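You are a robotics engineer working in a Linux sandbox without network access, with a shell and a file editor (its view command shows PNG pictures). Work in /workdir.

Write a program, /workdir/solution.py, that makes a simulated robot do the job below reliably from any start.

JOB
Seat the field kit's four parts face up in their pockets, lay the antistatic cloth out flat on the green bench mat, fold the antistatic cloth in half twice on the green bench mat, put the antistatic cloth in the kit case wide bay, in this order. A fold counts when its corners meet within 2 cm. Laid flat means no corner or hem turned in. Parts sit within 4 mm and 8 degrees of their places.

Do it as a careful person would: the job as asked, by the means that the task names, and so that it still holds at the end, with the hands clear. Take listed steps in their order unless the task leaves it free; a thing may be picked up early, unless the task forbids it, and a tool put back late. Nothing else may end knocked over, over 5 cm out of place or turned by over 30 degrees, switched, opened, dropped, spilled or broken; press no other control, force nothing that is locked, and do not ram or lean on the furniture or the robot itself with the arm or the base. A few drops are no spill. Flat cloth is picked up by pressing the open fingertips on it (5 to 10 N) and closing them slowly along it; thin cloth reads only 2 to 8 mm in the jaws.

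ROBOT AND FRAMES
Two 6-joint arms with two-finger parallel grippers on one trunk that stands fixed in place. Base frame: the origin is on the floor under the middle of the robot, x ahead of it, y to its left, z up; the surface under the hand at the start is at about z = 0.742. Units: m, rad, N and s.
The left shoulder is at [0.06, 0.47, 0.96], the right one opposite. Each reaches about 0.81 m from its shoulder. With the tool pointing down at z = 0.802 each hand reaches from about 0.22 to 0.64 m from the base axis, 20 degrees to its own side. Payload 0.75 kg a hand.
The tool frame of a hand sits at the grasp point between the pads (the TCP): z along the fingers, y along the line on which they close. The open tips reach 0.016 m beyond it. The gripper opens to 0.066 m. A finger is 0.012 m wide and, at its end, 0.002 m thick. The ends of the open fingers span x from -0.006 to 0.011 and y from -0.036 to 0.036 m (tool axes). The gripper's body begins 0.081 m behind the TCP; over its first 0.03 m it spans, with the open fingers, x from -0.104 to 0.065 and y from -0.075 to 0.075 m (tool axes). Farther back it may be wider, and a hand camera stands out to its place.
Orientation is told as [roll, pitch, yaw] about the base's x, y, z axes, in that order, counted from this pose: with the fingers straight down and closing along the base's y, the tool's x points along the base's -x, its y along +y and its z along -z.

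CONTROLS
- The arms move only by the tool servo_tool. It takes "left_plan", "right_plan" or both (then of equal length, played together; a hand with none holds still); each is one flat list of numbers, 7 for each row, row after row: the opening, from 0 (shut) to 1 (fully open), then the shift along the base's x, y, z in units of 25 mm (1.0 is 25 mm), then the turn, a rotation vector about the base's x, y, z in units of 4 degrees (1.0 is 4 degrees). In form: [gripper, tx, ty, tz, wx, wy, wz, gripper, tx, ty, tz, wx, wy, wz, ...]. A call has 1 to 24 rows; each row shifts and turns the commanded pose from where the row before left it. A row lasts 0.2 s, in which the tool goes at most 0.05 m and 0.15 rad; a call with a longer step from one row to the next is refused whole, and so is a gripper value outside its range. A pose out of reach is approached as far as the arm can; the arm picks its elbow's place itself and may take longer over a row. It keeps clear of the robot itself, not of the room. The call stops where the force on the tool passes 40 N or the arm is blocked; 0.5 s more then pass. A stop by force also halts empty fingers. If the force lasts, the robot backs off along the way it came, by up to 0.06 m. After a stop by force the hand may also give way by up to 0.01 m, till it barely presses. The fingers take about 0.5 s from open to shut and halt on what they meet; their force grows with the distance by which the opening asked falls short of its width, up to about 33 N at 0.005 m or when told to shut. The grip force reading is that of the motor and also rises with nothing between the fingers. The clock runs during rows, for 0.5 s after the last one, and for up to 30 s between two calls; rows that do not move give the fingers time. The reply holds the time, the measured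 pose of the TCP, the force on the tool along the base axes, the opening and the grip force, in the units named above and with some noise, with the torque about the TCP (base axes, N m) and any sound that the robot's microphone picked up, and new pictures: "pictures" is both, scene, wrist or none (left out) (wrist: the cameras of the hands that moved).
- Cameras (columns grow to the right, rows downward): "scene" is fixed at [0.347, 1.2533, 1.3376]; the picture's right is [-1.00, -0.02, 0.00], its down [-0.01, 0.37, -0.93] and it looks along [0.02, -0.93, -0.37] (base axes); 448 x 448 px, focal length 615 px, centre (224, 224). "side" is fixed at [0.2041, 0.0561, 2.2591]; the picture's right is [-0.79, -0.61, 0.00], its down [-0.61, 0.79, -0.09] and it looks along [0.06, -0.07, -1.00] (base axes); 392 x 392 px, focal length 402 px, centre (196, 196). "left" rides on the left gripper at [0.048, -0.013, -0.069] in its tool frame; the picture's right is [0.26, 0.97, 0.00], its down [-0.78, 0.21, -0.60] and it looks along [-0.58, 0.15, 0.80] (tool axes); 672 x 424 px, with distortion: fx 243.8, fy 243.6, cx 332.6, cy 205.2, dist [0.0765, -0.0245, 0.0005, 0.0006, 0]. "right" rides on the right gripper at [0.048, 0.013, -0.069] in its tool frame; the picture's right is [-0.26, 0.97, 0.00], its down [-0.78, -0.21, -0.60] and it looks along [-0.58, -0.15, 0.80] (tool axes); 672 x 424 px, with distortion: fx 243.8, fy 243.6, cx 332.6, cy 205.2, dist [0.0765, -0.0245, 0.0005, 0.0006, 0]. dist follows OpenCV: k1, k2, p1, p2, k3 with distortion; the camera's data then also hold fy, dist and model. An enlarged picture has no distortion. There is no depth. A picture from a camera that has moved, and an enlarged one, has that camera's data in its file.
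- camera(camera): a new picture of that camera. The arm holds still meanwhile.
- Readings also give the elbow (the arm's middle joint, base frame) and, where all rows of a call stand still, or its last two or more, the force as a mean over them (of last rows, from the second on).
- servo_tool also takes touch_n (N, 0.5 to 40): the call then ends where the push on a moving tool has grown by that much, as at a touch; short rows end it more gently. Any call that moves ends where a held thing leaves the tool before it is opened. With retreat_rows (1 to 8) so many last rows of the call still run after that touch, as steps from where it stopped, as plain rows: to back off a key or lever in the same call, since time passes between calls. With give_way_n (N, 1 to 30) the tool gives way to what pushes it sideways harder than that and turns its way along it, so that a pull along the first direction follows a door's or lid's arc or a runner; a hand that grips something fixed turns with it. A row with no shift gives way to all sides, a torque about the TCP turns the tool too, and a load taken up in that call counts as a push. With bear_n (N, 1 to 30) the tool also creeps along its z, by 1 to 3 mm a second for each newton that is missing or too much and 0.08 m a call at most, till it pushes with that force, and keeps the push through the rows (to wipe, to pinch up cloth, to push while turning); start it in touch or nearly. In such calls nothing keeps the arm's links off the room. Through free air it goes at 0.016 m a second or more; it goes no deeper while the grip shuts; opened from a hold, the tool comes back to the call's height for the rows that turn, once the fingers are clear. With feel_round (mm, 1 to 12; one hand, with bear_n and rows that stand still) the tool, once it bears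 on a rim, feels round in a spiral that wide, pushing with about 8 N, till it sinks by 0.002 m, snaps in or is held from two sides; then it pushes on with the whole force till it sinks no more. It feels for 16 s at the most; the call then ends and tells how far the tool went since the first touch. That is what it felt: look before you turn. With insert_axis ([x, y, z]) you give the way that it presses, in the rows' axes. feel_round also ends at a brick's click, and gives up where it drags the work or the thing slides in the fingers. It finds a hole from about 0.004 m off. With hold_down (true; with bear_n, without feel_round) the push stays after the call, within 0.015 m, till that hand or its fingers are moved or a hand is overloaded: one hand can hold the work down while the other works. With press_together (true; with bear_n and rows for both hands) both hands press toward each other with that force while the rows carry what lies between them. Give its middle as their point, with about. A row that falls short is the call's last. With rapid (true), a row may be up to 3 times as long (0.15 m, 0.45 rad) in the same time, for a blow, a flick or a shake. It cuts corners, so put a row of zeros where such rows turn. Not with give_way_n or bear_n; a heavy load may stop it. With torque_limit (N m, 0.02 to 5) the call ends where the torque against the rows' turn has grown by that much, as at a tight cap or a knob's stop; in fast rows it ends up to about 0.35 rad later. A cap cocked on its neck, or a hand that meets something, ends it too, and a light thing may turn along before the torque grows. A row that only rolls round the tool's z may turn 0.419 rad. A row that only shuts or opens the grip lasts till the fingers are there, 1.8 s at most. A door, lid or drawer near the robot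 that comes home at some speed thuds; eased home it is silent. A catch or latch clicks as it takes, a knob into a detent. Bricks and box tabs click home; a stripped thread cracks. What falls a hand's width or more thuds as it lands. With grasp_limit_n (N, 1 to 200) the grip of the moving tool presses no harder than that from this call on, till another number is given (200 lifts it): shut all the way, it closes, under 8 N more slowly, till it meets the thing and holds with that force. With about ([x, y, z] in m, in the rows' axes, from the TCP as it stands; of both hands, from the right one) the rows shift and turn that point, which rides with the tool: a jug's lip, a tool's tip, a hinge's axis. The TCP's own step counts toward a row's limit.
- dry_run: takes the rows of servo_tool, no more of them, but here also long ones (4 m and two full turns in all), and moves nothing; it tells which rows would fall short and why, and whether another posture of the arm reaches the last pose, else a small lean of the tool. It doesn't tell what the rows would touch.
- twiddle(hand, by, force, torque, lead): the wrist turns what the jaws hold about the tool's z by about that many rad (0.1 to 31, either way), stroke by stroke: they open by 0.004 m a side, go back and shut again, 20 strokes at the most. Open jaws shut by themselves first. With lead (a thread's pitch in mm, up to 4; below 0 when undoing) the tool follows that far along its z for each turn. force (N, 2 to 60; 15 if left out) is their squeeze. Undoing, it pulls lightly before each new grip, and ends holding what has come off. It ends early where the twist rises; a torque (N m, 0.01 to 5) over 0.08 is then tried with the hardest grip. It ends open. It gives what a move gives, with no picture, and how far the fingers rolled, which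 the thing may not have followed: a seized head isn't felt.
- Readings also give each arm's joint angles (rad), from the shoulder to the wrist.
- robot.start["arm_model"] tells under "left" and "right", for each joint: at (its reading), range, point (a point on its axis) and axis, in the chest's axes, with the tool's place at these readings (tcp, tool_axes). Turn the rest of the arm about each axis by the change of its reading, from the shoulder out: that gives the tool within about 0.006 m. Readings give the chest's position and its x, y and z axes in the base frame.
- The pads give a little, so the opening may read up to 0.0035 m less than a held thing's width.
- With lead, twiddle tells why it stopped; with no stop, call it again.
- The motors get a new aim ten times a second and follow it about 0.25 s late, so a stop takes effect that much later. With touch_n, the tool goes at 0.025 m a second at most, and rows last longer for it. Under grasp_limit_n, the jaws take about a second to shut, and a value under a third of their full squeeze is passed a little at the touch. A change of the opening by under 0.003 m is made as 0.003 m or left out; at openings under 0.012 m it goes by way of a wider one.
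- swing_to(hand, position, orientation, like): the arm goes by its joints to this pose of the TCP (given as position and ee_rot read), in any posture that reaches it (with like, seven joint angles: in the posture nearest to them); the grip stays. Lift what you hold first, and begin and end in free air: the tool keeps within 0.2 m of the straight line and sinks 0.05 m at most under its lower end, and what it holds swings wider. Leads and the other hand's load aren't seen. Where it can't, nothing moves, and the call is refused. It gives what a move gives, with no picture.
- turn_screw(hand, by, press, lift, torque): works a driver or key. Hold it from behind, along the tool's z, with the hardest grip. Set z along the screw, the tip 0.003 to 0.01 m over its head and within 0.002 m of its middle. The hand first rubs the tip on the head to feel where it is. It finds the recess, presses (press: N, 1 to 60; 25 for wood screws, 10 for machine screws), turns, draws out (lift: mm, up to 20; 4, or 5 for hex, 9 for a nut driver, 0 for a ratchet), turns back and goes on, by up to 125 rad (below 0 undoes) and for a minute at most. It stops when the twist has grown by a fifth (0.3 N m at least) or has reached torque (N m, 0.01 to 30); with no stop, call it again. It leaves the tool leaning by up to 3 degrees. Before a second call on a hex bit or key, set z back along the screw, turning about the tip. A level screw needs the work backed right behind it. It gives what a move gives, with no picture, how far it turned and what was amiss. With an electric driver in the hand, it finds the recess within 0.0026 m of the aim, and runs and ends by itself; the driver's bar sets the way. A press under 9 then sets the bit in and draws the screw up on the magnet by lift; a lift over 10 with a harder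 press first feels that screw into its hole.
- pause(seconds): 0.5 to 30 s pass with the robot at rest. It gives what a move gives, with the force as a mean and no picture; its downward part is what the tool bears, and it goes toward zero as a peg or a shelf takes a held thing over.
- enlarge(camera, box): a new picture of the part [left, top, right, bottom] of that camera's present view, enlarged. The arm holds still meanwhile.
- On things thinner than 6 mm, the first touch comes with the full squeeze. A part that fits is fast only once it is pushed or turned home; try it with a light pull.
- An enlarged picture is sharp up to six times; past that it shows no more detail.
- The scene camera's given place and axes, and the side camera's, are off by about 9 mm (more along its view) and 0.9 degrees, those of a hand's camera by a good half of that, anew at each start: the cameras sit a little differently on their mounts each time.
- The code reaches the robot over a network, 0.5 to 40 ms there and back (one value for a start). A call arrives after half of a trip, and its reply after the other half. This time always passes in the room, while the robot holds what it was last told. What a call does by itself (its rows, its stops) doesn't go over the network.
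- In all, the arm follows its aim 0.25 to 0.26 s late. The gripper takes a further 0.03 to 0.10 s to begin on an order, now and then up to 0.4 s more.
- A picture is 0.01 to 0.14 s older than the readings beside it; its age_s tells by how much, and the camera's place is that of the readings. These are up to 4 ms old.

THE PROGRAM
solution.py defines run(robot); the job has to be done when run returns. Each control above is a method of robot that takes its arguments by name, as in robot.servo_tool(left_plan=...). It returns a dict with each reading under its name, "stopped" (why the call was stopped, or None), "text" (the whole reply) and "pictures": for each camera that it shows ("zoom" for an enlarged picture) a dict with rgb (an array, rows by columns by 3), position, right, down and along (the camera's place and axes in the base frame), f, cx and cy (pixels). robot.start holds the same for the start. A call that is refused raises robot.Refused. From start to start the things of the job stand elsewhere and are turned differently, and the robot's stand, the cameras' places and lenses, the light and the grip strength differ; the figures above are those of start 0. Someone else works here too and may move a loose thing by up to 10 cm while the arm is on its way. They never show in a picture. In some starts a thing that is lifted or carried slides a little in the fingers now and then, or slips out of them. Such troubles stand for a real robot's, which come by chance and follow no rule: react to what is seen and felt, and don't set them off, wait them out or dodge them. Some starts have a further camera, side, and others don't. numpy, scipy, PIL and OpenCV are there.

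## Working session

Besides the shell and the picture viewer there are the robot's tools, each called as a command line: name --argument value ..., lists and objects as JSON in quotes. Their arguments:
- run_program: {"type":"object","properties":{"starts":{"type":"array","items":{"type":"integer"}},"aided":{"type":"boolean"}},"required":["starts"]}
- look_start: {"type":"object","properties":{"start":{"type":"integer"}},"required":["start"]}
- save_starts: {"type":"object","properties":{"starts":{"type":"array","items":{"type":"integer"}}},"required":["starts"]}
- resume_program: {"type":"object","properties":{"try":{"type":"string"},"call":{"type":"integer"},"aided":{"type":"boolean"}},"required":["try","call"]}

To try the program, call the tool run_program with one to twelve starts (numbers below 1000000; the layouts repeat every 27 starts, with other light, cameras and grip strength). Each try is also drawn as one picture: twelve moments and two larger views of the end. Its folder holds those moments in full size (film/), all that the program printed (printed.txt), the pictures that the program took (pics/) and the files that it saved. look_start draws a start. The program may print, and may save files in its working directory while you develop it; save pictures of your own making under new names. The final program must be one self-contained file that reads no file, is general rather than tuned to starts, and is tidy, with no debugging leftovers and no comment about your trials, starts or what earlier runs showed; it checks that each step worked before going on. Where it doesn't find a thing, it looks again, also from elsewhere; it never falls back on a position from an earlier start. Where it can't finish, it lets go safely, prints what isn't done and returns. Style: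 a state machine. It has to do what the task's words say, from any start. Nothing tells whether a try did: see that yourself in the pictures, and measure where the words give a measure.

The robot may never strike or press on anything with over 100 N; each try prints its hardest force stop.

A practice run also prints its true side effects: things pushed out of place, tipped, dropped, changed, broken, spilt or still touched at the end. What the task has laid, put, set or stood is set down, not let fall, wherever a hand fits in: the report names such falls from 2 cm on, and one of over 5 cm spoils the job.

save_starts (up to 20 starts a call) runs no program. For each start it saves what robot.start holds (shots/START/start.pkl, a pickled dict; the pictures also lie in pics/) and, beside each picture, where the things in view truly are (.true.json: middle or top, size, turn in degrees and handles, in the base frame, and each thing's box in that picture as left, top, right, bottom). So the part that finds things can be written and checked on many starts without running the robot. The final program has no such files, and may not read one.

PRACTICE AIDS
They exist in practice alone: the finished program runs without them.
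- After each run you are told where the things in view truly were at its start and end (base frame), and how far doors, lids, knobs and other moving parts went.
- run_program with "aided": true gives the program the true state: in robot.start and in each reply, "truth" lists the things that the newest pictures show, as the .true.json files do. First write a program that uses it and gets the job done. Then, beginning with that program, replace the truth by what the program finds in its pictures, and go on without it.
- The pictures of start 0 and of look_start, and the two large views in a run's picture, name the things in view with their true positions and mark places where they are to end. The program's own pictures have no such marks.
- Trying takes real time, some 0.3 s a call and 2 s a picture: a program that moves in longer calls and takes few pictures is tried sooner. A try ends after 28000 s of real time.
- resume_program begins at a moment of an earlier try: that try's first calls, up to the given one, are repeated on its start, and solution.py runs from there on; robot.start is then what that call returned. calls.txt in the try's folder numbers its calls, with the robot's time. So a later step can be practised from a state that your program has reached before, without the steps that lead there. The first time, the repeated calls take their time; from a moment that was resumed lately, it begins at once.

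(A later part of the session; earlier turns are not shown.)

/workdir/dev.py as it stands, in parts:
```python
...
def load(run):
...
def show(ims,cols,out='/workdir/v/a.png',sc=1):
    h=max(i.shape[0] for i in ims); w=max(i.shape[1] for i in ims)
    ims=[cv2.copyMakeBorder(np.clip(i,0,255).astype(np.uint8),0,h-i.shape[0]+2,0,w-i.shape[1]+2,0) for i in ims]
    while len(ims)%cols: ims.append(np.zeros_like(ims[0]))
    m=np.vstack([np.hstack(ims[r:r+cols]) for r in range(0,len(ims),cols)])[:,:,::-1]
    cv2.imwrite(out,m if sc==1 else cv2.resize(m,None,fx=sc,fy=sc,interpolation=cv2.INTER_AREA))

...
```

```bash
cd /workdir; cat j2m.py; cat src/dev_draw.py src/dev_log.py; diff src_ctx7/50_pinch.py src/50_pinch.py | head -120; cat lg.sh; cat fl.py
```

```text
def body(rig,mat):
    rng=np.random.default_rng(int(abs(sum(W.robot.start['left_position']))*1e5)); job=Job.__new__(Job); job.rig,job.mat,job.robot=rig,mat,W.robot
    job.spreader,job.guess,job.steps_done,job.visits=Spreader(rig,mat),mat.centre+[-0.03,-0.35],1,{}
    state=job.check_cloth; n=0
    while W.robot.t<TMAX:
        log('STATE',state.__name__); vary(state.__name__,rng,n)
        try: state=state()
        except Trouble as e: log('TROUBLE',e); W.hist.append('T'); X.pics={}; state=job.recover(state)
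        if state==job.stow:
            n+=1; job.steps_done=1; state=job.unfold
            if n>=CYCLES: break
        if state is None: break
TMAX,CYCLES=800,2
def vary(name,rng,n):
    if name=='fold_once': X.lays=''.join(rng.permutation(list('ABCD'))) if n==0 else str(rng.choice(list('BCD'))); log('VAR',X.lays)
    if name=='fold_again': X.layers=int(rng.choice([1,2])); X.shove=float(rng.choice([0.004,0.009])); log('VAR',X.layers,X.shove)
run=guarded(body)


class X: close=0.0004; attempts=2; across=0.9; step=0.006; margin2=0.007; lift2=0.015; aside=0.85; pitch2=(0.45,-0.85); lead=0.0025; sink=0.001; maxroll=0.3; pics={}; force=6.5; rev=0.7; pitch1=0.6; thick=0.002; inset1=0.025; out1=-0.003; inset2=0.035; bite2=0.03; biteM=0.022; out2=0.0; over=0.0006; biteC=0.036; high=0.1; way=1.0; stretch=0.002; lays='C'; layers=1; shove=0.006
def peek(rig,arm,what): rig.robot.camera(camera=arm.name); log('peek',what,K())
class W: k=0; tag='heap'; robot=None
def log(*a): W.robot.say(*a)
def tag(t): W.tag=t
def K(): return (np.array(W.robot.truth['antistatic cloth']['own_corners'])*1e3-[0,0,742]).round().astype(int).tolist() if 'antistatic cloth' in W.robot.truth else None
def spread():
    if not K(): return None
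    k=np.array(K(),float); d=np.linalg.norm(k[:,None]-k,axis=-1); return np.sort(d[np.triu_indices(4,1)]).round().astype(int).tolist()
def charted(chart,rgb,mat): W.ch,W.im,W.mat=chart,np.clip(rgb,0,255).astype(np.uint8),mat
def seen(rig,sh):
    t=W.robot.truth.get('antistatic cloth'); W.title=W.tag+(' %.2f'%sh.cover if sh else '')
    if t:
        for p in t['own_corners']: cv2.circle(W.im,tuple(W.ch.cells(p).round().astype(int).tolist()),3,(0,0,255),-1)
        W.title+=' %.2f'%t['lies_open']
    if sh: log('SEEN',W.k+1,W.title,K(),[(round(np.degrees(t.angle))) for t in sh.tips])
    W.k+=1; draw()
def draw(marks=()):
    if not hasattr(W,'title'): return
    for p,line,o in marks:
        n=direction(line+np.pi/2)*o/2; cv2.line(W.im,*[tuple(W.ch.cells(q).round().astype(int).tolist()) for q in (p-n,p+n)],(255,255,0),2)
    y0=int(W.ch.cells([0,W.mat.centre[1]-0.5])[0]); im=W.im[20:380,max(y0,0):y0+510][::-1,::-1].copy(); cv2.putText(im,W.title,(5,28),0,1.0,(255,0,0),2)
    cv2.imwrite('m%02d.png'%W.k,im[:,:,::-1])
def zoom(rig,a,p,size):
    v=rig.look(a); px=v.pixels(at(p,0.745)); r=size/2*243/np.linalg.norm(at(p,0.745)-v.position)
    if v.inside(px,5): rig.robot.enlarge(camera=a.name,box=[int(max(px[0]-r*1.58,0)),int(max(px[1]-r,0)),int(min(px[0]+r*1.58,671)),int(min(px[1]+r,423))])
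def scene_zoom(rig,p,size):
    pic=rig.robot.start['pictures']['scene']; ax=np.array([pic['right'],pic['down'],pic['along']]); l=ax@(p-np.array(pic['position'])); c=l[:2]/l[2]*pic['f']+[pic['cx'],pic['cy']]; r=size/2*pic['f']/l[2]
    rig.robot.enlarge(camera='scene',box=[int(max(c[0]-r,0)),int(max(c[1]-r,0)),int(min(c[0]+r,447)),int(min(c[1]+r,447))])
def saved(rig,mat): W.robot.save(dict({a.name:(a.offsets,a.mount,a.gains,a.fingers) for a in rig.arms},mat=None if mat is None else [*mat.numbers(),mat.level]))
def guarded(body,resume=False):
    def run(robot):
        import traceback
        W.robot=robot=Logged(robot); W.hist=[]; W.mat=None; rig=None
        try:
            if resume: rig,mat=resumed(robot)
            else: rig=Rig(robot); mat=survey(rig); log('mat',mat.numbers(),mat.level)
            W.mat=mat; mat.case=Frame(*mat.to_base([0.028,0.362]),mat.yaw); body(rig,mat)
        except Exception as e: log(traceback.format_exc() if not isinstance(e,Trouble) else e); W.hist.append('EXC '+repr(e)[:90])
        print(robot.t,*W.hist); saved(rig,W.mat)
    return run
def rel(part):
    T=W.robot.truth
    if part.name not in T: return None
    t,c=T[part.name],T['kit case']; p=Frame(*c['centre'][:2],np.radians(c['yaw']+180)).to_local(t['centre'])
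    return [float(x) for x in [round(1e3*(p[0]-part.pocket[0]),1),round(1e3*(p[1]-part.pocket[1]),1),round(1e3*(p[2]-0.748-part.size[2]/2)),round(float(np.degrees(wrap(np.radians(t['yaw']-c['yaw']),part.period or 1e-9)))),t["tilt"]]]
def report(job):
    sh,rig=job.shape,job.rig
    if W.tag in('F1','F2','ST'):
        sp=spread(); W.hist.append('%s:%s'%(W.tag,sp and (sp[:2] if W.tag=='F1' else sp[-1]))); log('RES',W.tag,K(),(sh.corners()*1e3).round().astype(int).tolist(),round(sh.cover,3))
        if W.tag!='F1': scene_zoom(rig,at(sh.centre,job.mat.level+0.02),0.3)
        zoom(rig,rig.left if W.tag=='ST' else rig.right,sh.centre,0.4 if W.tag=='F1' else 0.3)
    else: W.hist.append(W.tag[0]+'%d'%min(sh.cover*10,9))


import pickle, time
class Logged:
    def __init__(s,robot):
        s.robot=robot; s.start=robot.start; s.Refused=robot.Refused; s.log=[('start',{},robot.start,None)]; s.truth={}; s.f=open('log.txt','w'); s.upd(robot.start); s.t=0; s.t0=time.time()
    def upd(s,r):
        for t in r.get('truth',[]) or []: s.truth[t['name']]=t
    def __getattr__(s,name):
        def f(**kw):
            r=getattr(s.robot,name)(**kw); s.upd(r); s.t=r.get('time',s.t)
            s.log.append((name,kw,r,None))
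            if r['stopped'] and 'as much as was asked' not in r['stopped']: s.say('STOP',r['stopped'][:200])
            return r
        return f
    def say(s,*a):
        with np.printoptions(precision=4,suppress=True,linewidth=200): print(len(s.log)-1,'t%.0f'%s.t,*[round(x,4) if isinstance(x,float) else x for x in a],file=s.f,flush=True)
    def save(s,extra=None):
        s.say('real',time.time()-s.t0)
        out=[]
        for n,kw,r,_ in s.log:
            r=dict(r); r['pictures']={c:dict(p,rgb=cv2.imencode('.jpg',p['rgb'],[1,97,cv2.IMWRITE_JPEG_SAMPLING_FACTOR,cv2.IMWRITE_JPEG_SAMPLING_FACTOR_444])[1]) for c,p in (r.get('pictures') or {}).items()}; out.append((n,kw,r))
        pickle.dump((out,extra),open('log.pkl','wb'))
8c8,9
< PRESS_ON_CLOTH = 5
---
> PRESS_ON_CLOTH = 6.5
> KIT_HEIGHT = 0.042
16,17c17,19
< def body_height(tip, axes):
<     return tip[2] + (GRIPPER_BODY @ axes.T)[:, 2].min()
---
> def outside(frame, points, half, centre=0.0):
>     """How far the points lie outside an oblong; negative within it."""
>     return (abs(frame.to_local(points)[..., :2] - centre) - half).max(-1)
20,21c22,33
< def within_reach(arm, tip, yaw, floor, leans=()):
<     """The pose nearest to the wanted one that the arm reaches with the gripper's body above the floor."""
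---
> def headroom(mat, tip, axes):
>     """How far the gripper's body stays above the bench, and above the case with the parts in it."""
>     points = tip + GRIPPER_BODY @ axes.T
>     return (points[:, 2] - mat.level - KIT_HEIGHT * (outside(mat.case, points, CASE.size[:2] / 2) < 0.025)).min()
> 
> 
> def bare_for_fingers(mat, points):
>     return bool(np.all((outside(mat.case, points, CASE.size[:2] / 2) > 0.012) | (outside(mat.case, points, BAY_HALF, BAY_CENTRE) < -0.012)))
> 
> 
> def within_reach(arm, tip, yaw, mat, leans=()):
>     """The pose nearest to the wanted one that the arm reaches with the gripper's body clear."""
31c43
<             rise = max(0, floor + 0.008 - body_height(point, axes))
---
>             rise = max(0, 0.008 - headroom(mat, point, axes))
55c67
<     def __init__(self, edge, inward, bite, margin=0.006):
---
>     def __init__(self, edge, inward, bite, margin=0.006, layers=1, shove=0.0):
57,58c69,70
<         self.scoops = margin > 0
<         self.opening = self.yaw = self.closing = self.pose = self.held = self.depth = None
---
>         self.scoops, self.layers, self.slant, self.shove = margin > 0, layers, 0.0, shove
>         self.opening = self.yaw = self.closing = self.pose = self.held = self.spot = self.depth = None
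60c72
<     def plan(self, arm, level, lean=0.0):
---
>     def plan(self, arm, mat, lean=0.0):
71c83
<             tip, axes = at(self.edge + self.closing * (self.bite - margin) / 2, level), tool_axes(self.yaw, tilt)
---
>             tip, axes = at(self.edge + self.closing * (self.bite - margin) / 2, mat.level), tool_axes(self.yaw, tilt)
73,75c85,87
<                     and arm.joints_for(tip, axes)[2] > 0.62 and body_height(tip, axes) > level + 0.006):
<                 self.pose = (tip + 0.006 * UP,
<                              leaned(axes, -self.closing, self.roll(0)))
---
>                     and arm.joints_for(tip, axes)[2] > 0.62 and headroom(mat, tip, axes) > 0.006
>                     and bare_for_fingers(mat, self.edge + np.outer([-margin, self.bite], self.closing))):
>                 self.pose = tip + 0.006 * UP, leaned(axes, -self.closing, self.roll(0))
81c93,101
<         return self.scoops * min((X.thick - X.sink * share) / (self.opening * (1 - share) + 0.002), X.maxroll)
---
>         return self.slant + self.scoops * min((X.thick - X.sink * share) / (self.opening * (1 - share) + 0.002), X.maxroll)
> 
>     def read_roll(self, arm):
>         line, way = arm.pose()[1][:, 1], at(self.closing, 0)
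>         return line[2] * np.sign(line @ way)
> 
>     def roll_rows(self, arm, angle, shift=np.zeros(3), count=2):
>         spin = np.cross(at(self.closing, 0), UP) * angle
>         return [(arm.opening, (shift + 1e-4 * UP - np.cross(spin, self.pose[1] @ arm.TIP)) / count, spin / count)] * count
87c107
< def plan_pinches(rig, pinches, level):
---
> def plan_pinches(rig, mat, pinches):
90c110
<         if not all(pinch.plan(arm, level, lean) for arm, pinch in pinches.items()):
---
>         if not all(pinch.plan(arm, mat, lean) for arm, pinch in pinches.items()):
99c119,134
< def close_on_cloth(rig, pinches, force):
---
> def level_fingers(rig, arm, pinch):
>     """Rocks the pressing tool from one fingertip to the other: it stands lowest when both touch."""
>     marks = []
>     for rise in (0.0065, -0.002):
>         rig.shift({arm: pinch.roll_rows(arm, rise / pinch.opening - pinch.read_roll(arm), count=5)}, bear_n=X.force)
>         marks.append((pinch.read_roll(arm), arm.pose()[0][2]))
>     (high, outer), (low, inner) = marks
>     both = np.clip((high + low) / 2 - (outer - inner) / (1.1 * pinch.opening), low, high)
>     pinch.slant += both + X.over / pinch.opening - pinch.roll(0)
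>     for _ in range(2):
>         rig.shift({arm: pinch.roll_rows(arm, pinch.roll(0) - pinch.read_roll(arm), count=3)}, bear_n=X.force)
>     log('level', np.array(marks) * [pinch.opening * 1e3, 1e3], both * pinch.opening * 1e3, pinch.read_roll(arm) * pinch.opening * 1e3, arm.pose()[0][2] * 1e3,
>         (arm.pose()[0] - pinch.pose[0]) * 1e3)
> 
> 
> def close_on_cloth(rig, pinches):
101c136
<     rig.grip({arm: arm.opening for arm in pinches}, 7, bear_n=force)
---
>     force = X.force
102a138,142
>     rig.grip({arm: arm.opening for arm in pinches}, 7, bear_n=force)
>     pressed = {arm: arm.pose()[0] for arm in pinches}  # dev
>     for arm, pinch in pinches.items():
>         if pinch.layers > 1:
>             level_fingers(rig, arm, pinch)
109c149
<         for attempt in range(X.attempts):
---
>         for attempt in range(X.attempts + 3 * (step == 0)):
113,114c153,154
<                 behind = pinch.slide() * (step + 1) / (count - 0.5) - slid(arm)
<                 lead = np.clip(behind @ way, 0, 0.006) * way + X.across * (behind - (behind @ way) * way)
---
>                 behind = way * pinch.shove + pinch.slide() * (step + 0.7) / (count - 0.8) - slid(arm)
>                 lead = np.clip(behind @ way, 0, 0.005) * way + X.across * (behind - (behind @ way) * way)
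117d156
<                 lead += way * X.lead * pinch.scoops * (step == 0) + 1e-4 * UP
119,120c158,159
# usage: lg.sh RUN_start [grep]
grep -E "${2:-.}" runs/$1/log.txt | python -c "
import sys,re
for l in sys.stdin: print(re.sub(r' +',' ',re.sub(r'(\d+\.\d)\d+(?![\d]*e)',lambda m:m.group(0)[:5] if m.group(0).startswith('0.') else m.group(1),l.rstrip())).replace('[ ','[').replace(' ]',']').replace(', ',',')[:${3:-170}])"
import re,sys,numpy as np
def nums(l): return [float(x) for x in re.findall(r'-?\d+\.?\d*(?:e-?\d+)?',l)]
def parse(run,s):
    on=False; out=[]; order=None; k0=None
    for l in open(f'runs/{run}_start{s}/log.txt').read().replace(']\n ','] ').split('\n'):
        w=l.split()
        if len(w)<3: continue
        t=' '.join(w[3:])
        if w[2]=='SEEN' and '[[' in t: k0=np.array(nums(t[t.index('[['):])[:12]).reshape(4,3)
        if w[2]=='STATE':
            on=w[3] in('fold_once','fold_again','stow')
            if w[3]=='fold_once':
                i=np.argsort(k0[:,0]); n,f=i[:2],i[2:]; n=n[np.argsort(k0[n,1])]; f=f[np.argsort(k0[f,1])]; order=[f[0],n[0],n[1],f[1]]
            if on: out.append(dict(s=s,call=int(w[0]),state=w[3],txt='',res=None,slid=[],V=[]))
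        if w[2]=='RES' and '[[' in t and 'None' not in t and out:
            n=nums(t[2:]); k=np.array(n[:12]).reshape(4,3)[order]; o=out[-1]; o['k']=k; o['cover']=n[-1]; o['quad']=np.array(n[12:20]).reshape(4,2); o['end']=int(w[0])
            if w[3]=='F1': o['res']=np.array([k[1]-[*k[0,:2],0],k[2]-[*k[3,:2],0]]); o['txt']+='=> R,L %s'%o['res'].astype(int).tolist()
            else: o['res']=k[1:]-[*k[0,:2],0]; o['max']=np.linalg.norm(k[:,None]-k,axis=-1).max(); o['txt']+='=> %s max %.0f'%(o['res'].astype(int).tolist(),o['max'])
        if not on: continue
        o=out[-1]
        if w[2]=='level': n=nums(t); o['txt']+='V(%.1f %.1f>%.1f %.1f) '%(n[0],n[2],n[4],n[5]); o['V'].append(n)
        if w[2]=='slid': n=nums(t); o['txt']+='%s d%.0f s%.0f/%.0f a%.0f '%(w[3][0],n[0]*1e3,n[1]*1e3,n[2]*1e3,n[3]*1e3); o['slid'].append([w[3][0]]+[x*1e3 for x in n[:4]])
        if w[2]=='P': o['txt']+='t%s g%.1f; '%(w[7],float(w[8])*1e3)
        if w[2]=='VAR': o['txt']+=t+' '; o['var']=t
        if w[2] in('TROUBLE','STOP'): o['txt']+='['+t[-25:]+']' if w[2]=='TROUBLE' else '!'
    return out
if __name__=='__main__':
    import os
    for s in sys.argv[2:]:
        for o in parse(sys.argv[1],s):
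            if re.search(os.environ.get('ST','.'),o['state']): print(s,o['call'],o['state'][-5:],(o['txt'] if os.environ.get('FULL') else o.get('var','')+o['txt'][max(o['txt'].find('=>'),0):]).replace(', ',','))
```

```bash
cd /workdir; for s in 4 5 9 11 12 16 17; do echo "== $s"; sh lg.sh 053_start$s "LAY|ends|TROUBLE|RES F1|tips" 190; done
```

```text
== 4
294 t359 tips [array([0.004,-0.002]),array([0.003,0.001])] [array([0.286,0.097]),array([0.293 ,-0.244])] [[629,108,1],[640,-234,1],[293,-247,1],[287,98,1]]
318 t402 LAY B [[306,81,4],[282,-264,7],[609,-286,48],[605,50,54]] [0.303 -0.118]
322 t413 LAY C [[315,81,5],[292,-261,7],[580,-286,114],[573,52,126]] [0.303 -0.118]
327 t425 LAY D [[313,82,5],[284,-261,7],[581,-286,120],[576,50,124]] [0.303 -0.118]
331 t435 LAY A [[308,81,5],[290,-262,8],[547,-284,108],[546,54,115]] [0.303 -0.118]
336 t438 ends None [0.289 -0.257] [[308,81,5],[290,-262,8],[432,-291,116],[429,48,122]]
341 t442 ends [0.308 0.075] None [[308,81,5],[290,-262,8],[371,-257,77],[366,82,88]]
356 t455 RES F1 [[308,81,4],[289,-262,8],[327,-262,3],[310,67,3]] [[306,77],[286,-259],[438,-265],[476,71]] 0.455
586 t743 tips [array([0.006,0.000]),array([0.005,0.000])] [array([0.298,0.109]),array([0.291,-0.227])] [[300,114,4],[295,-231,7],[632,-237,13],[639,93,6]]
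612 t786 LAY B [[619,53,47],[604,-282,66],[295,-300,1],[287,35,8]] [0.303 -0.118]
617 t790 ends None None [[437,54,115],[435,-288,141],[295,-300,1],[287,35,8]]
617 t790 TROUBLE the cloth's free end isn't to be seen
== 5
247 t307 tips [array([0.007,-0.001]),array([0.000,0.001])] [array([0.280,0.109]),array([0.28 ,-0.225])] [[615,108,19],[282,115,1],[278,-225,2],[625,-228,2]]
272 t342 LAY B [[311,67,1],[603,45,47],[613,-287,55],[297,-277,1]] [0.303 -0.122]
276 t353 LAY C [[317,65,1],[569,48,119],[579,-285,122],[308,-278,2]] [0.303 -0.122]
281 t365 LAY D [[315,67,1],[573,46,120],[583,-286,125],[303,-277,1]] [0.303 -0.122]
285 t375 LAY A [[306,44,1],[540,48,110],[551,-285,112],[293,-281,1]] [0.303 -0.122]
290 t379 ends None None [[306,44,1],[429,48,116],[436,-287,118],[293,-281,1]]
290 t379 TROUBLE the cloth's free end isn't to be seen
== 9
168 t203 tips [array([0.004,-0.005]),array([0.011,0.000])] [array([0.270,0.057]),array([0.268,-0.282])] [[276,62,1],[285,-274,1],[614,-286,8],[621,48,9]]
195 t241 TROUBLE the cloth slipped out of a hand
== 11
194 t238 tips [array([0.005,-0.003]),array([0.005,0.000])] [array([0.298,0.108]),array([0.299,-0.229])] [[295,110,1],[624,97,17],[628,-234,16],[296,-231,1]]
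225 t285 LAY C [[577,57,120],[342,56,1],[318,-273,1],[569,-280,119]] [0.307 -0.119]
230 t297 LAY D [[582,55,116],[317,61,1],[305,-280,1],[572,-281,118]] [0.307 -0.119]
235 t308 LAY B [[614,54,44],[327,42,1],[307,-285,1],[602,-282,52]] [0.307 -0.119]
239 t318 LAY A [[551,57,112],[313,51,1],[294,-281,1],[539,-280,109]] [0.307 -0.119]
244 t322 ends None [0.301 -0.279] [[434,56,114],[313,51,1],[294,-281,1],[425,-283,122]]
249 t325 ends [0.317 0.048] None [[382,69,78],[313,51,1],[294,-281,1],[373,-269,81]]
267 t340 RES F1 [[334,51,4],[312,53,1],[294,-281,1],[321,-285,3]] [[303,52],[297,-286],[470,-285],[471,58]] 0.485
== 12
162 t192 tips [array([0.001,0.002]),array([0.006,0.002])] [array([0.290,0.064]),array([0.276,-0.277])] [[620,-292,2],[623,39,19],[289,66,1],[277,-279,9]]
215 t262 LAY A [[281,-296,1],[304,39,1],[537,21,122],[535,-313,124]] [0.304 -0.14]
219 t272 LAY C [[303,-292,1],[331,47,1],[567,20,125],[567,-314,131]] [0.304 -0.14]
224 t284 LAY D [[296,-293,1],[322,47,1],[571,20,123],[572,-314,135]] [0.304 -0.14]
229 t295 LAY B [[294,-293,1],[325,49,1],[604,21,51],[609,-316,63]] [0.304 -0.14]
234 t300 ends None [0.300 -0.288] [[293,-293,1],[325,49,1],[436,20,125],[434,-313,135]]
239 t303 ends [0.327 0.053] None [[294,-293,1],[325,49,1],[381,47,90],[379,-288,92]]
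253 t315 RES F1 [[293,-293,1],[322,51,1],[343,48,3],[325,-289,6]] [[324,54],[299,-287],[469,-299],[495,46]] 0.492
572 t694 tips [array([-0.000,-0.004]),array([0.005,-0.002])] [array([0.287,0.053]),array([0.302,-0.279])] [[631,62,1],[284,48,6],[307,-291,6],[641,-278,10]]
604 t740 LAY D [[296,30,1],[572,21,134],[562,-324,129],[281,-312,1]] [0.304 -0.14]
609 t744 ends None None [[296,30,1],[426,24,136],[414,-318,132],[281,-312,1]]
609 t744 TROUBLE the cloth's free end isn't to be seen
== 16
214 t264 tips [array([0.004,-0.006]),array([0.004,0.000])] [array([0.334,0.117]),array([0.328,-0.227])] [[333,112,10],[325,-231,1],[666,-241,3],[676,102,1]]
240 t300 LAY A [[598,52,108],[586,-286,112],[344,-259,1],[380,71,1]] [0.356 -0.116]
245 t311 LAY B [[665,46,42],[656,-288,57],[338,-273,1],[361,67,1]] [0.356 -0.116]
249 t322 LAY C [[628,49,111],[621,-288,122],[338,-266,1],[372,80,1]] [0.356 -0.116]
254 t334 LAY D [[633,47,114],[627,-289,125],[335,-265,1],[370,81,1]] [0.356 -0.116]
259 t338 ends None [0.342 -0.262] [[480,52,111],[479,-289,125],[336,-265,1],[370,81,1]]
264 t341 ends [0.376 0.080] None [[421,77,75],[417,-263,83],[336,-265,1],[370,81,1]]
280 t355 RES F1 [[389,77,8],[388,-263,3],[336,-265,1],[370,81,1]] [[374,80],[339,-260],[503,-275],[545,65]] 0.481
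== 17
155 t191 TROUBLE the cloth slipped out of a hand
437 t561 tips [array([0.004,-0.003]),array([0.008,0.002])] [array([0.289,0.1]),array([0.299,-0.235])] [[283,103,9],[626,104,7],[622,-238,15],[301,-226,11]]
467 t602 LAY B [[622,50,47],[293,42,1],[298,-297,1],[602,-277,69]] [0.308 -0.122]
471 t612 LAY A [[553,54,114],[293,35,1],[297,-303,1],[536,-277,124]] [0.308 -0.122]
476 t624 LAY D [[585,48,118],[285,37,1],[292,-307,1],[567,-278,139]] [0.308 -0.122]
480 t634 LAY C [[582,51,112],[288,36,1],[294,-307,1],[566,-278,132]] [0.308 -0.122]
485 t638 ends [0.296 0.030] None [[428,56,114],[288,36,1],[294,-307,1],[430,-278,139]]
490 t641 ends [0.296 0.030] [0.301 -0.307] [[380,32,80],[288,36,1],[294,-307,1],[366,-299,97]]
505 t654 RES F1 [[297,30,14],[287,36,1],[295,-307,1],[305,-304,17]] [[295,32],[297,-313],[470,-306],[466,37]] 0.496
```

```bash
cd /workdir; cat dev.py; ls runs/053_start12 | tr '\n' ' '; ls runs/053_start12/pics | tr '\n' ' ' | cut -c1-1500; cat src/45_cloth.py
```

```text
import glob,pickle,sys
exec([l for l in open('/workdir/src/dev_draw.py') if l.startswith('class X')][0])
def log(*a): pass
exec(''.join(open(f).read() for f in sorted(glob.glob('/workdir/src/[0-9]*.py'))))
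np.set_printoptions(suppress=True,precision=4,linewidth=170)
class FakeRobot:
    def __init__(s,start): s.start=start
def load(run):
    L,extra=pickle.load(open(glob.glob(f'/workdir/runs/{run}')[0]+'/log.pkl','rb'))
    for n,kw,r in L:
        for p in r['pictures'].values(): p['rgb']=cv2.imdecode(p['rgb'],1)
    st=L[0][2]
    if 'arm_model' not in st or 'left' not in st['pictures'] or 'right' not in st['pictures']: st=pickle.load(open('/workdir/shots/%s/start.pkl'%run.split('start')[1],'rb'))
    rig=Rig(FakeRobot(st))
    for a in rig.arms:
        if extra and a.name in extra: a.offsets,a.mount,a.gains=extra[a.name][:3]; a.fingers=(list(extra[a.name])+[None])[3]
    V={}
    for i,(n,kw,r) in enumerate(L):
        if 'left_position' in r: [a.read(r) for a in rig.arms]
        if n in('camera','enlarge') and kw['camera'] in('left','right'):
            a=getattr(rig,kw['camera']); V[i]=a.view(list(r['pictures'].values())[0]); V[i].pose=a.pose(); V[i].gap=a.gap; V[i].arm=a.name; V[i].truth={t['name']:t for t in r.get('truth') or []}
    return L,rig,V,extra
def ortho(v,x0,x1,y0,y1,z,res):
    X,Y=np.meshgrid(np.arange(x1,x0,-res),np.arange(y1,y0,-res),indexing='ij')
    px=v.pixels(np.stack([X,Y,np.full_like(X,z)],-1)).astype(np.float32)
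    return np.clip(cv2.remap(v.rgb,px[...,0],px[...,1],cv2.INTER_CUBIC),0,255).astype(np.uint8)
def show(ims,cols,out='/workdir/v/a.png',sc=1):
    h=max(i.shape[0] for i in ims); w=max(i.shape[1] for i in ims)
    ims=[cv2.copyMakeBorder(np.clip(i,0,255).astype(np.uint8),0,h-i.shape[0]+2,0,w-i.shape[1]+2,0) for i in ims]
    while len(ims)%cols: ims.append(np.zeros_like(ims[0]))
    m=np.vstack([np.hstack(ims[r:r+cols]) for r in range(0,len(ims),cols)])[:,:,::-1]
    cv2.imwrite(out,m if sc==1 else cv2.resize(m,None,fx=sc,fy=sc,interpolation=cv2.INTER_AREA))

def calls(L,rig,ids,arms=('left','right')):
    for i in ids:
        n,kw,r=L[i]
        if 'left_position' not in r: print(i,n); continue
        for a in rig.arms:
            if a.name in arms:
                a.read(r); p,ax=a.pose(); plan=kw.get(a.name+'_plan')
                print(i,n[:5],a.name[0],'rows',len(plan)//7 if plan else 0,'tip',p,'tilt %.2f'%np.arccos(-ax[2,2]),'q',a.joints[:3].round(2),'F',np.array(r[a.name+'_force']),'gap',a.gap,{k:v for k,v in kw.items() if 'plan' not in k},(r['stopped'] or '')[:30])
c233.png c235.png c238.png c240.png c608.png c610.png calls.txt film film.png log.pkl log.txt m01.png m02.png m03.png m04.png m05.png m06.png m07.png m08.png m09.png m10.png m11.png m12.png pics printed.txt solution.py 000_left.json 000_left.png 000_right.json 000_right.png 000_scene.json 000_scene.png 000_side.json 000_side.png 002_left.json 002_left.png 004_right.json 004_right.png 008_right.json 008_right.png 011_right.json 011_right.png 015_right.json 015_right.png 018_right.json 018_right.png 022_right.json 022_right.png 025_right.json 025_right.png 029_left.json 029_left.png 032_left.json 032_left.png 036_left.json 036_left.png 039_left.json 039_left.png 043_left.json 043_left.png 046_left.json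 046_left.png 050_left.json 050_left.png 053_right.json 053_right.png 056_right.json 056_right.png 092_left.json 092_left.png 095_right.json 095_right.png 098_right.json 098_right.png 135_left.json 135_left.png 139_right.json 139_right.png 142_right.json 142_right.png 182_left.json 182_left.png 185_right.json 185_right.png 188_right.json 188_right.png 247_right.json 247_right.png 252_right.json 252_right.png 257_right.json 257_right.png 263_right.json 263_right.png 266_left.json 266_left.png 268_right.json 268_right.png 271_left.json 271_left.png 273_right.json 273_right.png 282_left.json 282_left.png 285_right.json 285_right.png 288_right.json 288_right.png 290_right.json 290_right.png 291_zoom.json 291_zoom.png 329_right.json 329_right.png 333_right.json 333_right.png 336_right.json 336_right.png 339_right.json 339_right.png 341_right.json 341_right.png 344_right.json 344_right.png 348_right.json 348_right.png 352_left.json 352_left.png 354_right.json 354_right.png 358_right.json 358_right.png


# ---------------------------------------------------------------- seeing the cloth

CLOTH_SIDE = 0.345


def cloth_mask(rgb):
    red, blue, bright = tints(rgb)
    return (red > 0.2) & (blue > -0.07) & (blue > 0.3 * red - 0.25) & (bright > 35)


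def bench_mask(rgb):
    red, blue, bright = tints(rgb)
    return mat_mask(rgb) | ((abs(red - 0.13) < 0.15) & (blue < -0.1) & (bright > 60))


def chart_cloth(views, mat):
    """Where the views show cloth and where bare bench; the steepest view of a place counts most."""
    chart = Chart((mat.near - 0.1, mat.right - 0.38), (mat.far + 0.08, mat.left + 0.33), mat.level + 0.002, 0.0015)
    cloth = bench = total = 0
    shown_rgb = 0  # dev
    for view in views:
        rgb, shown = chart.draw(view)
        sight = chart.points - view.position
        weight = shrink(shown & (rgb.max(-1) > 38), 3) * (sight[..., 2] / np.linalg.norm(sight, axis=-1)) ** 12
        cloth, bench, total = cloth + weight * cloth_mask(rgb), bench + weight * bench_mask(rgb), total + weight
        shown_rgb = shown_rgb + weight[..., None] * rgb  # dev
    charted(chart, shown_rgb / (total[..., None] + 1e-20), mat)  # dev
    return chart, grow(shrink(grow(cloth > total / 2, 2), 3), 1), bench > total / 2


class Tip:
    """A corner of an outline."""

    def __init__(self, index, point, inward, angle):
        self.index, self.point, self.inward, self.angle = index, point, inward, angle
        self.square = 1.3 < angle < 1.92


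class Outline:
    """The cloth's outline on the bench, anticlockwise in even steps."""

    STEP = 0.003

    def __init__(self, points):
        points = gaussian_filter1d(points, 1.2, axis=0, mode="wrap")
        self.area = cross(points, np.roll(points, -1, 0)).sum() / 2
        points, self.area = points[::int(np.sign(self.area))], abs(self.area)
        points = np.vstack([points, points[:1]])
        way = np.r_[0, np.cumsum(np.linalg.norm(np.diff(points, axis=0), axis=1))]
        self.points = np.stack([np.interp(np.arange(0, way[-1], self.STEP), way, axis) for axis in points.T], 1)
        self.centre = self.points.mean(0)
        self.cover = self.area / CLOTH_SIDE ** 2
        self.length = np.linalg.norm(self.points[:, None] - self.points, axis=-1).max()
        back, ahead = (np.roll(self.points, shift, 0) - self.points for shift in (13, -13))
        angles = np.arctan2(cross(ahead, back), (back * ahead).sum(1)) % (2 * np.pi)
        self.tips = []
        for i in np.argsort(angles):
            if self.tips and angles[i] > 2.5:
                break
            if all(distance(self.points[i], tip.point) > 0.03 for tip in self.tips):
                self.tips.append(Tip(i, self.points[i], unit(unit(back[i]) + unit(ahead[i])), angles[i]))

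    def point(self, index):
        return self.points[index % len(self.points)]

    def holds(self, point):
        return cv2.pointPolygonTest(self.points.astype(np.float32), (float(point[0]), float(point[1])), False) > 0

    def edge(self, index):
        """The outline's point at this index and the way into the cloth from there."""
        return self.point(index + np.arange(-1, 2)).mean(0), left_of(unit(self.point(index + 6) - self.point(index - 6)))

    def edge_near(self, point):
        return self.edge(np.argmin(np.linalg.norm(self.points - point, axis=1)))

    def bow(self, first, last):
        piece = self.point(np.arange(min(first, last), max(first, last) + 1))
        return abs(cross(piece - piece[0], unit(piece[-1] - piece[0]))).max()

    def straight_from(self, tip, sense):
        """The index where the straight edge that leaves this corner ends, and the corner there, if any."""
        steps = 8
        while steps < 135 and self.bow(tip.index, tip.index + sense * steps) < 0.005 + 0.04 * steps * self.STEP:
            steps += 1
        ahead = {(sense * (other.index - tip.index)) % len(self.points): other for other in self.tips}
        ends = [count for count in ahead if max(steps - 14, 0) < count <= steps + 2]
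        if ends:
            return tip.index + sense * max(ends), ahead[max(ends)]
        return tip.index + sense * max(steps - 8, 6), None

    def corners(self):
        """The corners of the four-sided figure that fits: near left, near right, far right, far left."""
        box = cv2.boxPoints(cv2.minAreaRect(self.points.astype(np.float32))).astype(float)
        box = box[np.argsort([heading(corner - box.mean(0)) for corner in box])]
        lines = []
        for start, end in zip(box, np.roll(box, -1, 0)):
            along = (self.points - start) @ (end - start) / distance(start, end) ** 2
            side = self.points[(along > 0.1) & (along < 0.9) & (cross(unit(end - start), self.points - start) < 0.05)]
            side = side if len(side) > 5 else np.array([start, end])
            lines.append((side.mean(0), np.linalg.svd(side - side.mean(0))[2][0]))
        found = np.array([p + u * cross(q - p, v) / cross(u, v) for (p, u), (q, v) in zip(np.roll(lines, 1, 0), lines)])
        return np.roll(found, -np.argmax(found @ [-1, 1]), 0)


def overhead(arm, target, tilt, height=1.35):
    """A pose from which the hand's camera looks down on the target."""
    bearing = arm.bearing(target)
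    radius = np.clip(distance(target, arm.kin.shoulder) - 0.10, 0.2, 0.405 if arm.side < 0 else 0.355)
    return hanging_from(at(arm.kin.shoulder[:2] + radius * direction(bearing), height), tool_axes(bearing, tilt), arm)


def see_cloth(rig, mat, guess):
    """The cloth's outline; looks again from elsewhere while it isn't seen whole from above."""
    left, right = rig.arms
    left.opening = right.opening = FULL_OPENING
    rig.travel({left: overhead(left, mat.centre + [-0.05, 0.05], 0.15), right: overhead(right, guess, -0.15)})
    views = [rig.look(left)]
    if guess[1] > mat.left:
        rig.travel({left: overhead(left, guess, 0.1)})
        views.append(rig.look(left))
    for elsewhere in (mat.centre + [0, -0.35], mat.centre, mat.centre + [0.1, 0.15], None):
        for tilt in (-0.15, 0.25):
            rig.travel({right: overhead(right, guess, tilt)})
            views.append(rig.look(right))
        chart, cloth, _ = chart_cloth(views, mat)
        patches = blobs(cloth, 3000)
        shape = Outline(chart.places(outline(patches[0]))) if patches else None
        if shape and (elsewhere is None or distance(shape.centre, guess) < 0.15):
            seen(rig, shape)  # dev
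            return shape
        guess = shape.centre if shape else elsewhere
    raise Trouble("the cloth isn't to be seen")
```

```bash
cd /workdir; cat src/30_rig.py; cat src/20_camera.py
```

```text
# ---------------------------------------------------------------- arms

HAND_BALLS = np.array([[0, 0, -0.02, 0.015], [0, 0, -0.06, 0.035], [0, 0, -0.11, 0.045], [0, 0.05, -0.11, 0.032],
                       [0, -0.05, -0.11, 0.032], [-0.075, 0, -0.12, 0.038], [0.046, 0, -0.095, 0.025],
                       [0, 0, -0.165, 0.045], [0, 0, -0.215, 0.045]])

FINGER_TIP = np.array([[-0.0025, 0, 0.016], [0.0074, 0, 0.016], [0.0074, 0.002, 0.016]])
FINGER_ROOT = np.array([[-0.03, 0, -0.075], [0.024, 0, -0.05], [0.026, 0.05, -0.055]])


class Arm:
    """One arm. Poses are those of the point between the fingertips, corrected by the calibration."""

    TIP = np.array([0.0025, 0.0, TIP_LENGTH])
    SLACK = np.array([0.002, 0.008, 0.005, 0.003, 0.004, 0.002])

    def __init__(self, name, start):
        self.name = name
        self.side = 1 if name == "left" else -1
        self.kin = Kinematics(start["arm_model"][name], np.array(start["chest position"]))
        self.offsets = np.zeros(6)
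        self.trail = np.zeros(6)
        self.opening = FULL_OPENING
        self.yaw = 0.0
        self.gains = np.ones(3, np.float32)
        self.fingers = None
        self.read(start)
        position, axes = self.kin.forward(self.joints)
        eye, eye_axes = self.told_eye(start["pictures"][name])
        self.told_mount = (eye - position) @ axes, axes.T @ eye_axes
        self.mount = self.told_mount

    @staticmethod
    def told_eye(picture):
        axes = np.array([picture["right"], picture["down"], picture["along"]]).T
        return np.array(picture["position"]), Rotation.from_matrix(axes).as_matrix()

    def read(self, reply):
        axes = Rotation.from_euler("xyz", reply[self.name + "_ee_rot"]).as_matrix() @ TOOL_DOWN
        self.joints = self.kin.inverse(np.array(reply[self.name + "_position"]), axes)
        self.gap = reply[self.name + "_finger_gap"]

    def pose(self):
        position, axes = self.kin.forward(self.joints + self.offsets)
        return position + axes @ self.TIP, axes

    def joints_for(self, tip, axes):
        return self.kin.inverse(tip - axes @ self.TIP, axes) - self.offsets

    def reaches(self, tip, axes):
        return self.kin.allows(self.joints_for(tip, axes))

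    def bearing(self, point):
        return heading(np.asarray(point)[:2] - self.kin.shoulder[:2])

    def leaning(self, tip, yaw, least=0.0, most=0.8):
        """The most upright pose facing along yaw that reaches the point, or None."""
        for tilt in np.arange(least, most + 0.01, 0.05):
            if self.reaches(tip, tool_axes(yaw, tilt)):
                return tip, tool_axes(yaw, tilt)
        return None

    def joints_at(self, picture):
        eye, eye_axes = self.told_eye(picture)
        axes = eye_axes @ self.told_mount[1].T
        return self.kin.inverse(eye - axes @ self.told_mount[0], axes)

    def eye(self, joints):
        position, axes = self.kin.forward(joints + self.offsets)
        return position + axes @ self.mount[0], axes @ self.mount[1]

    def view(self, picture):
        view = View(picture, *self.eye(self.joints_at(picture)))
        view.rgb = view.rgb * self.gains
        view.hidden = self.fingers if self.gap > 0.06 and self.fingers is not None else self.finger_wedges(picture)
        return view

    def finger_wedges(self, picture):
        """The parts of a picture that the fingers may cover at their present gap."""
        view = View(picture, *self.mount)
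        mask = np.zeros(view.rgb.shape[:2], np.uint8)
        for side in (1, -1):
            points = (np.linspace(FINGER_TIP, FINGER_ROOT, 12).reshape(-1, 3) + [0, self.gap / 2, 0]) * [1, side, 1]
            cv2.fillConvexPoly(mask, cv2.convexHull(view.pixels(points).round().astype(np.int32)), 1)
        return grow(mask, 3)

    def rows(self, poses, opening):
        """Servo rows through the poses; each joint is led by the slack that it trails with."""
        joints = self.joints
        position, axes = self.kin.forward(joints + self.SLACK * self.trail)
        rows = []
        for pose in poses:
            wanted = joints if pose is None else self.joints_for(*pose)
            self.trail = np.clip(self.trail + (wanted - joints) / 0.003, -1, 1)
            joints = wanted
            next_position, next_axes = self.kin.forward(joints + self.SLACK * self.trail)
            shift, spin = next_position - position, turn_vector(next_axes @ axes.T)
            shift *= min(1, 0.049 / (np.linalg.norm(shift) + 1e-9))
            spin *= min(1, 0.148 / (np.linalg.norm(spin) + 1e-9))
            position, axes = position + shift, turn(spin) @ axes
            rows += [opening / FULL_OPENING, *(shift / 0.025), *(spin / np.radians(4))]
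        return [float(value) for value in rows]


def hand_gap(one, other):
    """The room between two grippers in these poses."""
    first, second = (tip + HAND_BALLS[:, :3] @ axes.T for tip, axes in (one, other))
    return (np.linalg.norm(first[:, None] - second, axis=-1) - HAND_BALLS[:, 3] - HAND_BALLS[:, 3:]).min()


class Rig:
    """Both arms and the calls that move them."""

    ROW_TIME = 0.2
    MOST_ROWS = 24

    def __init__(self, robot):
        self.robot = robot
        self.left, self.right = Arm("left", robot.start), Arm("right", robot.start)
        self.arms = self.left, self.right

    def play(self, poses, **options):
        """Plays equally long lists of poses (None: stand still). Returns why it stopped, or None."""
        done, setbacks = 0, 0
        while done < len(next(iter(poses.values()))):
            plans = {arm.name + "_plan": arm.rows(path[done:done + self.MOST_ROWS], arm.opening)
                     for arm, path in poses.items()}
            reply = self.robot.servo_tool(**plans, **options)
            for arm in self.arms:
                arm.read(reply)
            if not reply["stopped"]:
                done += self.MOST_ROWS
                continue
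            row = re.search(r"in row (\d+)", reply["stopped"])
            setbacks += 1
            if not row or setbacks > 2 or "left the tool" not in reply["stopped"]:
                return reply["stopped"]
            done += int(row.group(1)) - 1
        return None

    def shift(self, steps, **options):
        """Plays plain rows, each an opening, a shift and perhaps a turn of the commanded pose."""
        def row(opening, shift, spin=np.zeros(3)):
            return [float(value) for value in (opening / FULL_OPENING, *(shift / 0.025), *(spin / np.radians(4)))]
        reply = self.robot.servo_tool(**options, **{arm.name + "_plan": sum((row(*step) for step in rows), [])
                                                    for arm, rows in steps.items()})
        for arm in self.arms:
            arm.read(reply)
        for arm, rows in steps.items():
            arm.opening = rows[-1][0]
        return reply["stopped"]

    def move(self, paths, speed=0.18, **options):
        """Moves the given arms together through their waypoints, in straight lines."""
        poses = {arm: [] for arm in paths}
        last = {arm: arm.pose() for arm in paths}
        for goals in zip(*paths.values()):
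            steps = {arm: (goal[0] - last[arm][0], turn_vector(goal[1] @ last[arm][1].T))
                     for arm, goal in zip(paths, goals)}
            count = max(int(np.ceil(max(np.linalg.norm(shift) / (speed * self.ROW_TIME), np.linalg.norm(spin) / 0.12, 1)))
                        for shift, spin in steps.values())
            for (arm, (shift, spin)), goal in zip(steps.items(), goals):
                tip, axes = last[arm]
                poses[arm] += [(tip + shift * s, turn(spin * s) @ axes) for s in np.arange(1, count + 1) / count]
                last[arm] = goal
        return self.play(poses, **options)

    def travel(self, goals, speed=0.22):
        """A move through free air. After a stop the hands rise a little and try once more."""
        if self.move({arm: [goal] for arm, goal in goals.items()}, speed):
            steps = {arm: 0.03 * (UP - at(direction(arm.bearing(arm.pose()[0])), 0)) for arm in goals}
            self.move({arm: [(arm.pose()[0] + step, arm.pose()[1])] for arm, step in steps.items()})
            stop = self.move({arm: [goal] for arm, goal in goals.items()}, speed / 2)
            if stop:
                raise Trouble("on the way: " + stop)

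    def settle(self, goals, within=0.0015, tries=5):
        """Corrects what friction leaves between the tools and their goals."""
        for _ in range(tries):
            astray = {arm: [goal] for arm, goal in goals.items() if self.miss(arm, goal) > within}
            if not astray or self.move(astray):
                break

    def creep(self, arm, tip, ways):
        """Goes the last millimetres only forwards along the ways, so that no joint turns back against its friction."""
        for _ in range(10):
            left = np.maximum(ways @ (tip - arm.pose()[0]), 0)
            left *= left > [X.close, X.close, 0.001]
            if not left.any() or self.shift({arm: [(arm.opening, 0.6 * left @ ways)]}):
                break
        return tip - arm.pose()[0]

    @staticmethod
    def miss(arm, goal):
        tip, axes = arm.pose()
        return max(np.linalg.norm(goal[0] - tip), 0.08 * np.linalg.norm(turn_vector(goal[1] @ axes.T)))

    def grip(self, openings, rows=1, **options):
        for arm, opening in openings.items():
            arm.opening = float(np.clip(opening, 0, FULL_OPENING))
        return self.play({arm: [None] * rows for arm in openings}, **options)

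    def picture(self, arm):
        self.grip({arm: arm.opening})
        return self.robot.camera(camera=arm.name)["pictures"][arm.name]

    def look(self, arm):
        return arm.view(self.picture(arm))


# ---------------------------------------------------------------- pictures

MAT_TINT = np.array([-0.38, -0.14])


class View:
    """A picture with its lens and the place it was taken from."""

    def __init__(self, picture, position, axes):
        self.rgb = np.asarray(picture["rgb"], np.float32)
        self.position, self.axes = position, axes
        self.focal = np.array([picture["f"], picture.get("fy", picture["f"])])
        self.centre = np.array([picture["cx"], picture["cy"]]) - 0.5
        self.hidden = None
        self.lens = np.array(picture.get("dist", np.zeros(5)), float)

    def _distortion(self, x, y):
        k1, k2, p1, p2, k3 = self.lens
        r2 = np.minimum(x * x + y * y, 3.0)
        return (1 + r2 * (k1 + r2 * (k2 + r2 * k3)),
                2 * p1 * x * y + p2 * (r2 + 2 * x * x), 2 * p2 * x * y + p1 * (r2 + 2 * y * y))

    def pixels(self, points):
        local = (np.asarray(points, float) - self.position) @ self.axes
        depth = np.maximum(local[..., 2], 1e-3)
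        x, y = local[..., 0] / depth, local[..., 1] / depth
        scale, dx, dy = self._distortion(x, y)
        return np.stack([x * scale + dx, y * scale + dy], -1) * self.focal + self.centre

    def rays(self, pixels):
        """Lines of sight in the camera's own axes."""
        seen = (np.asarray(pixels, float) - self.centre) / self.focal
        x, y = seen[..., 0], seen[..., 1]
        for _ in range(10):
            scale, dx, dy = self._distortion(x, y)
            x, y = (seen[..., 0] - dx) / scale, (seen[..., 1] - dy) / scale
        return np.stack([x, y, np.ones_like(x)], -1)

    def on_level(self, pixels, z):
        return meet_level(self.position, self.rays(pixels) @ self.axes.T, z)

    def inside(self, pixels, margin=0):
        rows, columns = self.rgb.shape[:2]
        return np.all((pixels >= margin) & (pixels <= np.array([columns, rows]) - 1 - margin), -1)


def meet_level(origin, rays, z):
    return origin + rays * ((z - origin[2]) / np.minimum(rays[..., 2], -0.05))[..., None]


def sample(image, pixels):
    return map_coordinates(image, [pixels[..., 1], pixels[..., 0]], order=1, mode="nearest")


def smooth(image, sigma):
    return cv2.GaussianBlur(np.asarray(image, np.float32), (0, 0), sigma)


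def disc(radius):
    return cv2.getStructuringElement(cv2.MORPH_ELLIPSE, (2 * radius + 1, 2 * radius + 1))


def grow(mask, radius):
    return cv2.dilate(mask.astype(np.uint8), disc(radius)) > 0


def shrink(mask, radius):
    return cv2.erode(mask.astype(np.uint8), disc(radius)) > 0


def blobs(mask, least_area):
    """The connected patches of a mask, largest first."""
    _, labels, stats, _ = cv2.connectedComponentsWithStats(mask.astype(np.uint8))
    order = 1 + np.argsort(-stats[1:, cv2.CC_STAT_AREA])
    return [labels == i for i in order if stats[i, cv2.CC_STAT_AREA] >= least_area]


def outline(mask):
    contours, _ = cv2.findContours(mask.astype(np.uint8), cv2.RETR_EXTERNAL, cv2.CHAIN_APPROX_NONE)
    return max(contours, key=len)[:, 0].astype(float)


def outward(mask, points):
    down, right = np.gradient(smooth(mask, 2.0))
    normals = -np.stack([sample(right, points), sample(down, points)], -1)
    return normals / (np.linalg.norm(normals, axis=-1, keepdims=True) + 1e-9)


def sharpen(signal, points, normals, span=4.0):
    """Moves edge points along their normals to where the signal is half way through its step."""
    steps = np.arange(-span, span + 0.1, 0.5)
    values = sample(signal, points[:, None] + normals[:, None] * steps[:, None])
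    share = np.clip((values - values[:, -1:]) / (values[:, :1] - values[:, -1:] + 1e-6), 0, 1)
    return points + normals * (steps[0] + (share.sum(1) - 0.5) * 0.5)[:, None]


def tints(rgb):
    """Log red and blue over green, and brightness."""
    rgb = smooth(rgb, 0.7) + 3
    return np.log(rgb[..., 0] / rgb[..., 1]), np.log(rgb[..., 2] / rgb[..., 1]), rgb.max(-1)


def mat_mask(rgb):
    red, blue, bright = tints(rgb)
    return (red < -0.17) & (red > -0.75) & (blue > red + 0.03) & (blue < 0.12) & (bright > 55)


def white_balance(pictures):
    """Channel gains that give the mat its usual tint."""
    colours = np.vstack([rgb[shrink(mat_mask(rgb), 4)] for rgb in pictures]) + 3
    if len(colours) < 2000:
        return np.ones(3, np.float32)
    red, blue = np.exp(MAT_TINT - np.median(np.log(colours[:, [0, 2]] / colours[:, [1]]), 0))
    return np.array([red, 1, blue], np.float32)


def mat_border(view):
    """Pixels where the mat meets the wood, and a second pixel a little outside each."""
    patches = blobs(grow(shrink(mat_mask(view.rgb), 1), 1), 1500)
    if not patches:
        return np.zeros((0, 2)), np.zeros((0, 2))
    points = np.vstack([outline(patch)[::5] for patch in patches])
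    normals = outward(np.any(patches, 0), points)
    red, blue, bright = tints(view.rgb)
    beyond = points + 6 * normals
    wood = ((abs(sample(red, beyond) - 0.13) < 0.13) & (abs(sample(blue, beyond) + 0.28) < 0.2)
            & (sample(bright, beyond) > 75) & view.inside(points, 8))
    points, normals = points[wood], normals[wood]
    points = sharpen(smooth(view.rgb[..., 1] - view.rgb[..., 0], 0.7), points + normals, normals, 5.0)
    return points, np.stack([-normals[:, 1], normals[:, 0]], -1)


def distance_to_path(points, path):
    start, step = path[:-1], np.diff(path, axis=0)
    share = np.clip(((points[:, None] - start) * step).sum(-1) / ((step * step).sum(-1) + 1e-12), 0, 1)
    return np.linalg.norm(points[:, None] - start - share[..., None] * step, axis=-1).min(1)


class Chart:
    """A grid on a level plane: rows run along the base's x, columns along its y."""

    def __init__(self, low, high, z, step):
        self.low, self.z, self.step = np.array(low, float), z, step
        x, y = np.meshgrid(np.arange(low[0], high[0], step), np.arange(low[1], high[1], step), indexing="ij")
        self.points = np.stack([x, y, np.full_like(x, z)], -1)

    def draw(self, view):
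        """The view as seen from straight above, and where it shows the plane at all."""
        pixels = view.pixels(self.points).astype(np.float32)
        shown = view.inside(pixels, 1) & ((self.points - view.position) @ view.axes[:, 2] > 0.02)
        if view.hidden is not None:
            shown &= cv2.remap(view.hidden.astype(np.uint8), pixels, None, cv2.INTER_NEAREST) == 0
        return cv2.remap(view.rgb, pixels, None, cv2.INTER_LINEAR), shown

    def places(self, cells):
        return self.low + np.asarray(cells, float)[..., ::-1] * self.step

    def cells(self, places):
        return ((np.asarray(places, float)[..., :2] - self.low) / self.step)[..., ::-1]
```

```bash
cd /workdir; cat k1m.py; ls runs | grep 052; python - <<'E'
from dev import *
import glob
r=sorted(glob.glob('runs/052_start*'))[0].split('/')[1]
L,rig,V,ex=load(r)
print(r,[(i,V[i].arm,L[i][0],V[i].position.round(3).tolist()) for i in V])
E
```

```text
def closeup(rig,arm,p,yaw,tilt,d,size=0.07):
    axes=tool_axes(yaw,tilt); ray=axes@unit([-0.2,0,1]); eye=p-d*ray; tip=eye+axes@(arm.TIP-arm.mount[0])
    if not arm.reaches(tip,axes): log('no',yaw,tilt); return
    rig.travel({arm:(tip,axes)}); zoom(rig,arm,p,size); log('close',yaw,tilt,K())
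def body(rig,mat):
    L,R=rig.arms
    sh=see_cloth(rig,mat,mat.centre+[-0.1,0]); nl,nr,fr,fl=sh.corners(); rig.travel({L:parked(L)})
    for c in (nr,nl):
        p=at(c+0.01*unit(sh.centre-c),mat.level)
        for yaw,tilt in ((0.6,-0.2),(0.7,0.4),(0.7,0.8),(0.0,0.8)): closeup(rig,R,p,yaw,tilt,0.17)
run=guarded(body,True)
052_start4
052_start4 [(4, 'left', 'camera', [0.255, 0.195, 1.215]), (7, 'right', 'camera', [0.28, -0.211, 1.226]), (10, 'right', 'camera', [0.317, -0.172, 1.208]), (14, 'right', 'camera', [0.295, -0.277, 0.916]), (15, 'right', 'enlarge', [0.295, -0.277, 0.916]), (18, 'right', 'camera', [0.219, -0.334, 0.887]), (19, 'right', 'enlarge', [0.219, -0.334, 0.887]), (22, 'right', 'camera', [0.158, -0.281, 0.84]), (23, 'right', 'enlarge', [0.158, -0.281, 0.84]), (26, 'right', 'camera', [0.219, -0.017, 0.879]), (27, 'right', 'enlarge', [0.219, -0.017, 0.879]), (30, 'right', 'camera', [0.186, -0.043, 0.834]), (31, 'right', 'enlarge', [0.186, -0.043, 0.834]), (34, 'right', 'camera', [0.179, -0.034, 0.838]), (35, 'right', 'enlarge', [0.179, -0.034, 0.838])]
```

```bash
cd /workdir; python - <<'E'
from dev import *
L,rig,V,ex=load('052_start4')
ims=[cv2.resize(V[i].rgb,(400,252),interpolation=cv2.INTER_AREA) for i in (14,15,18,19,26,27)]
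show(ims,2)
E
```

```text
(no output)
```

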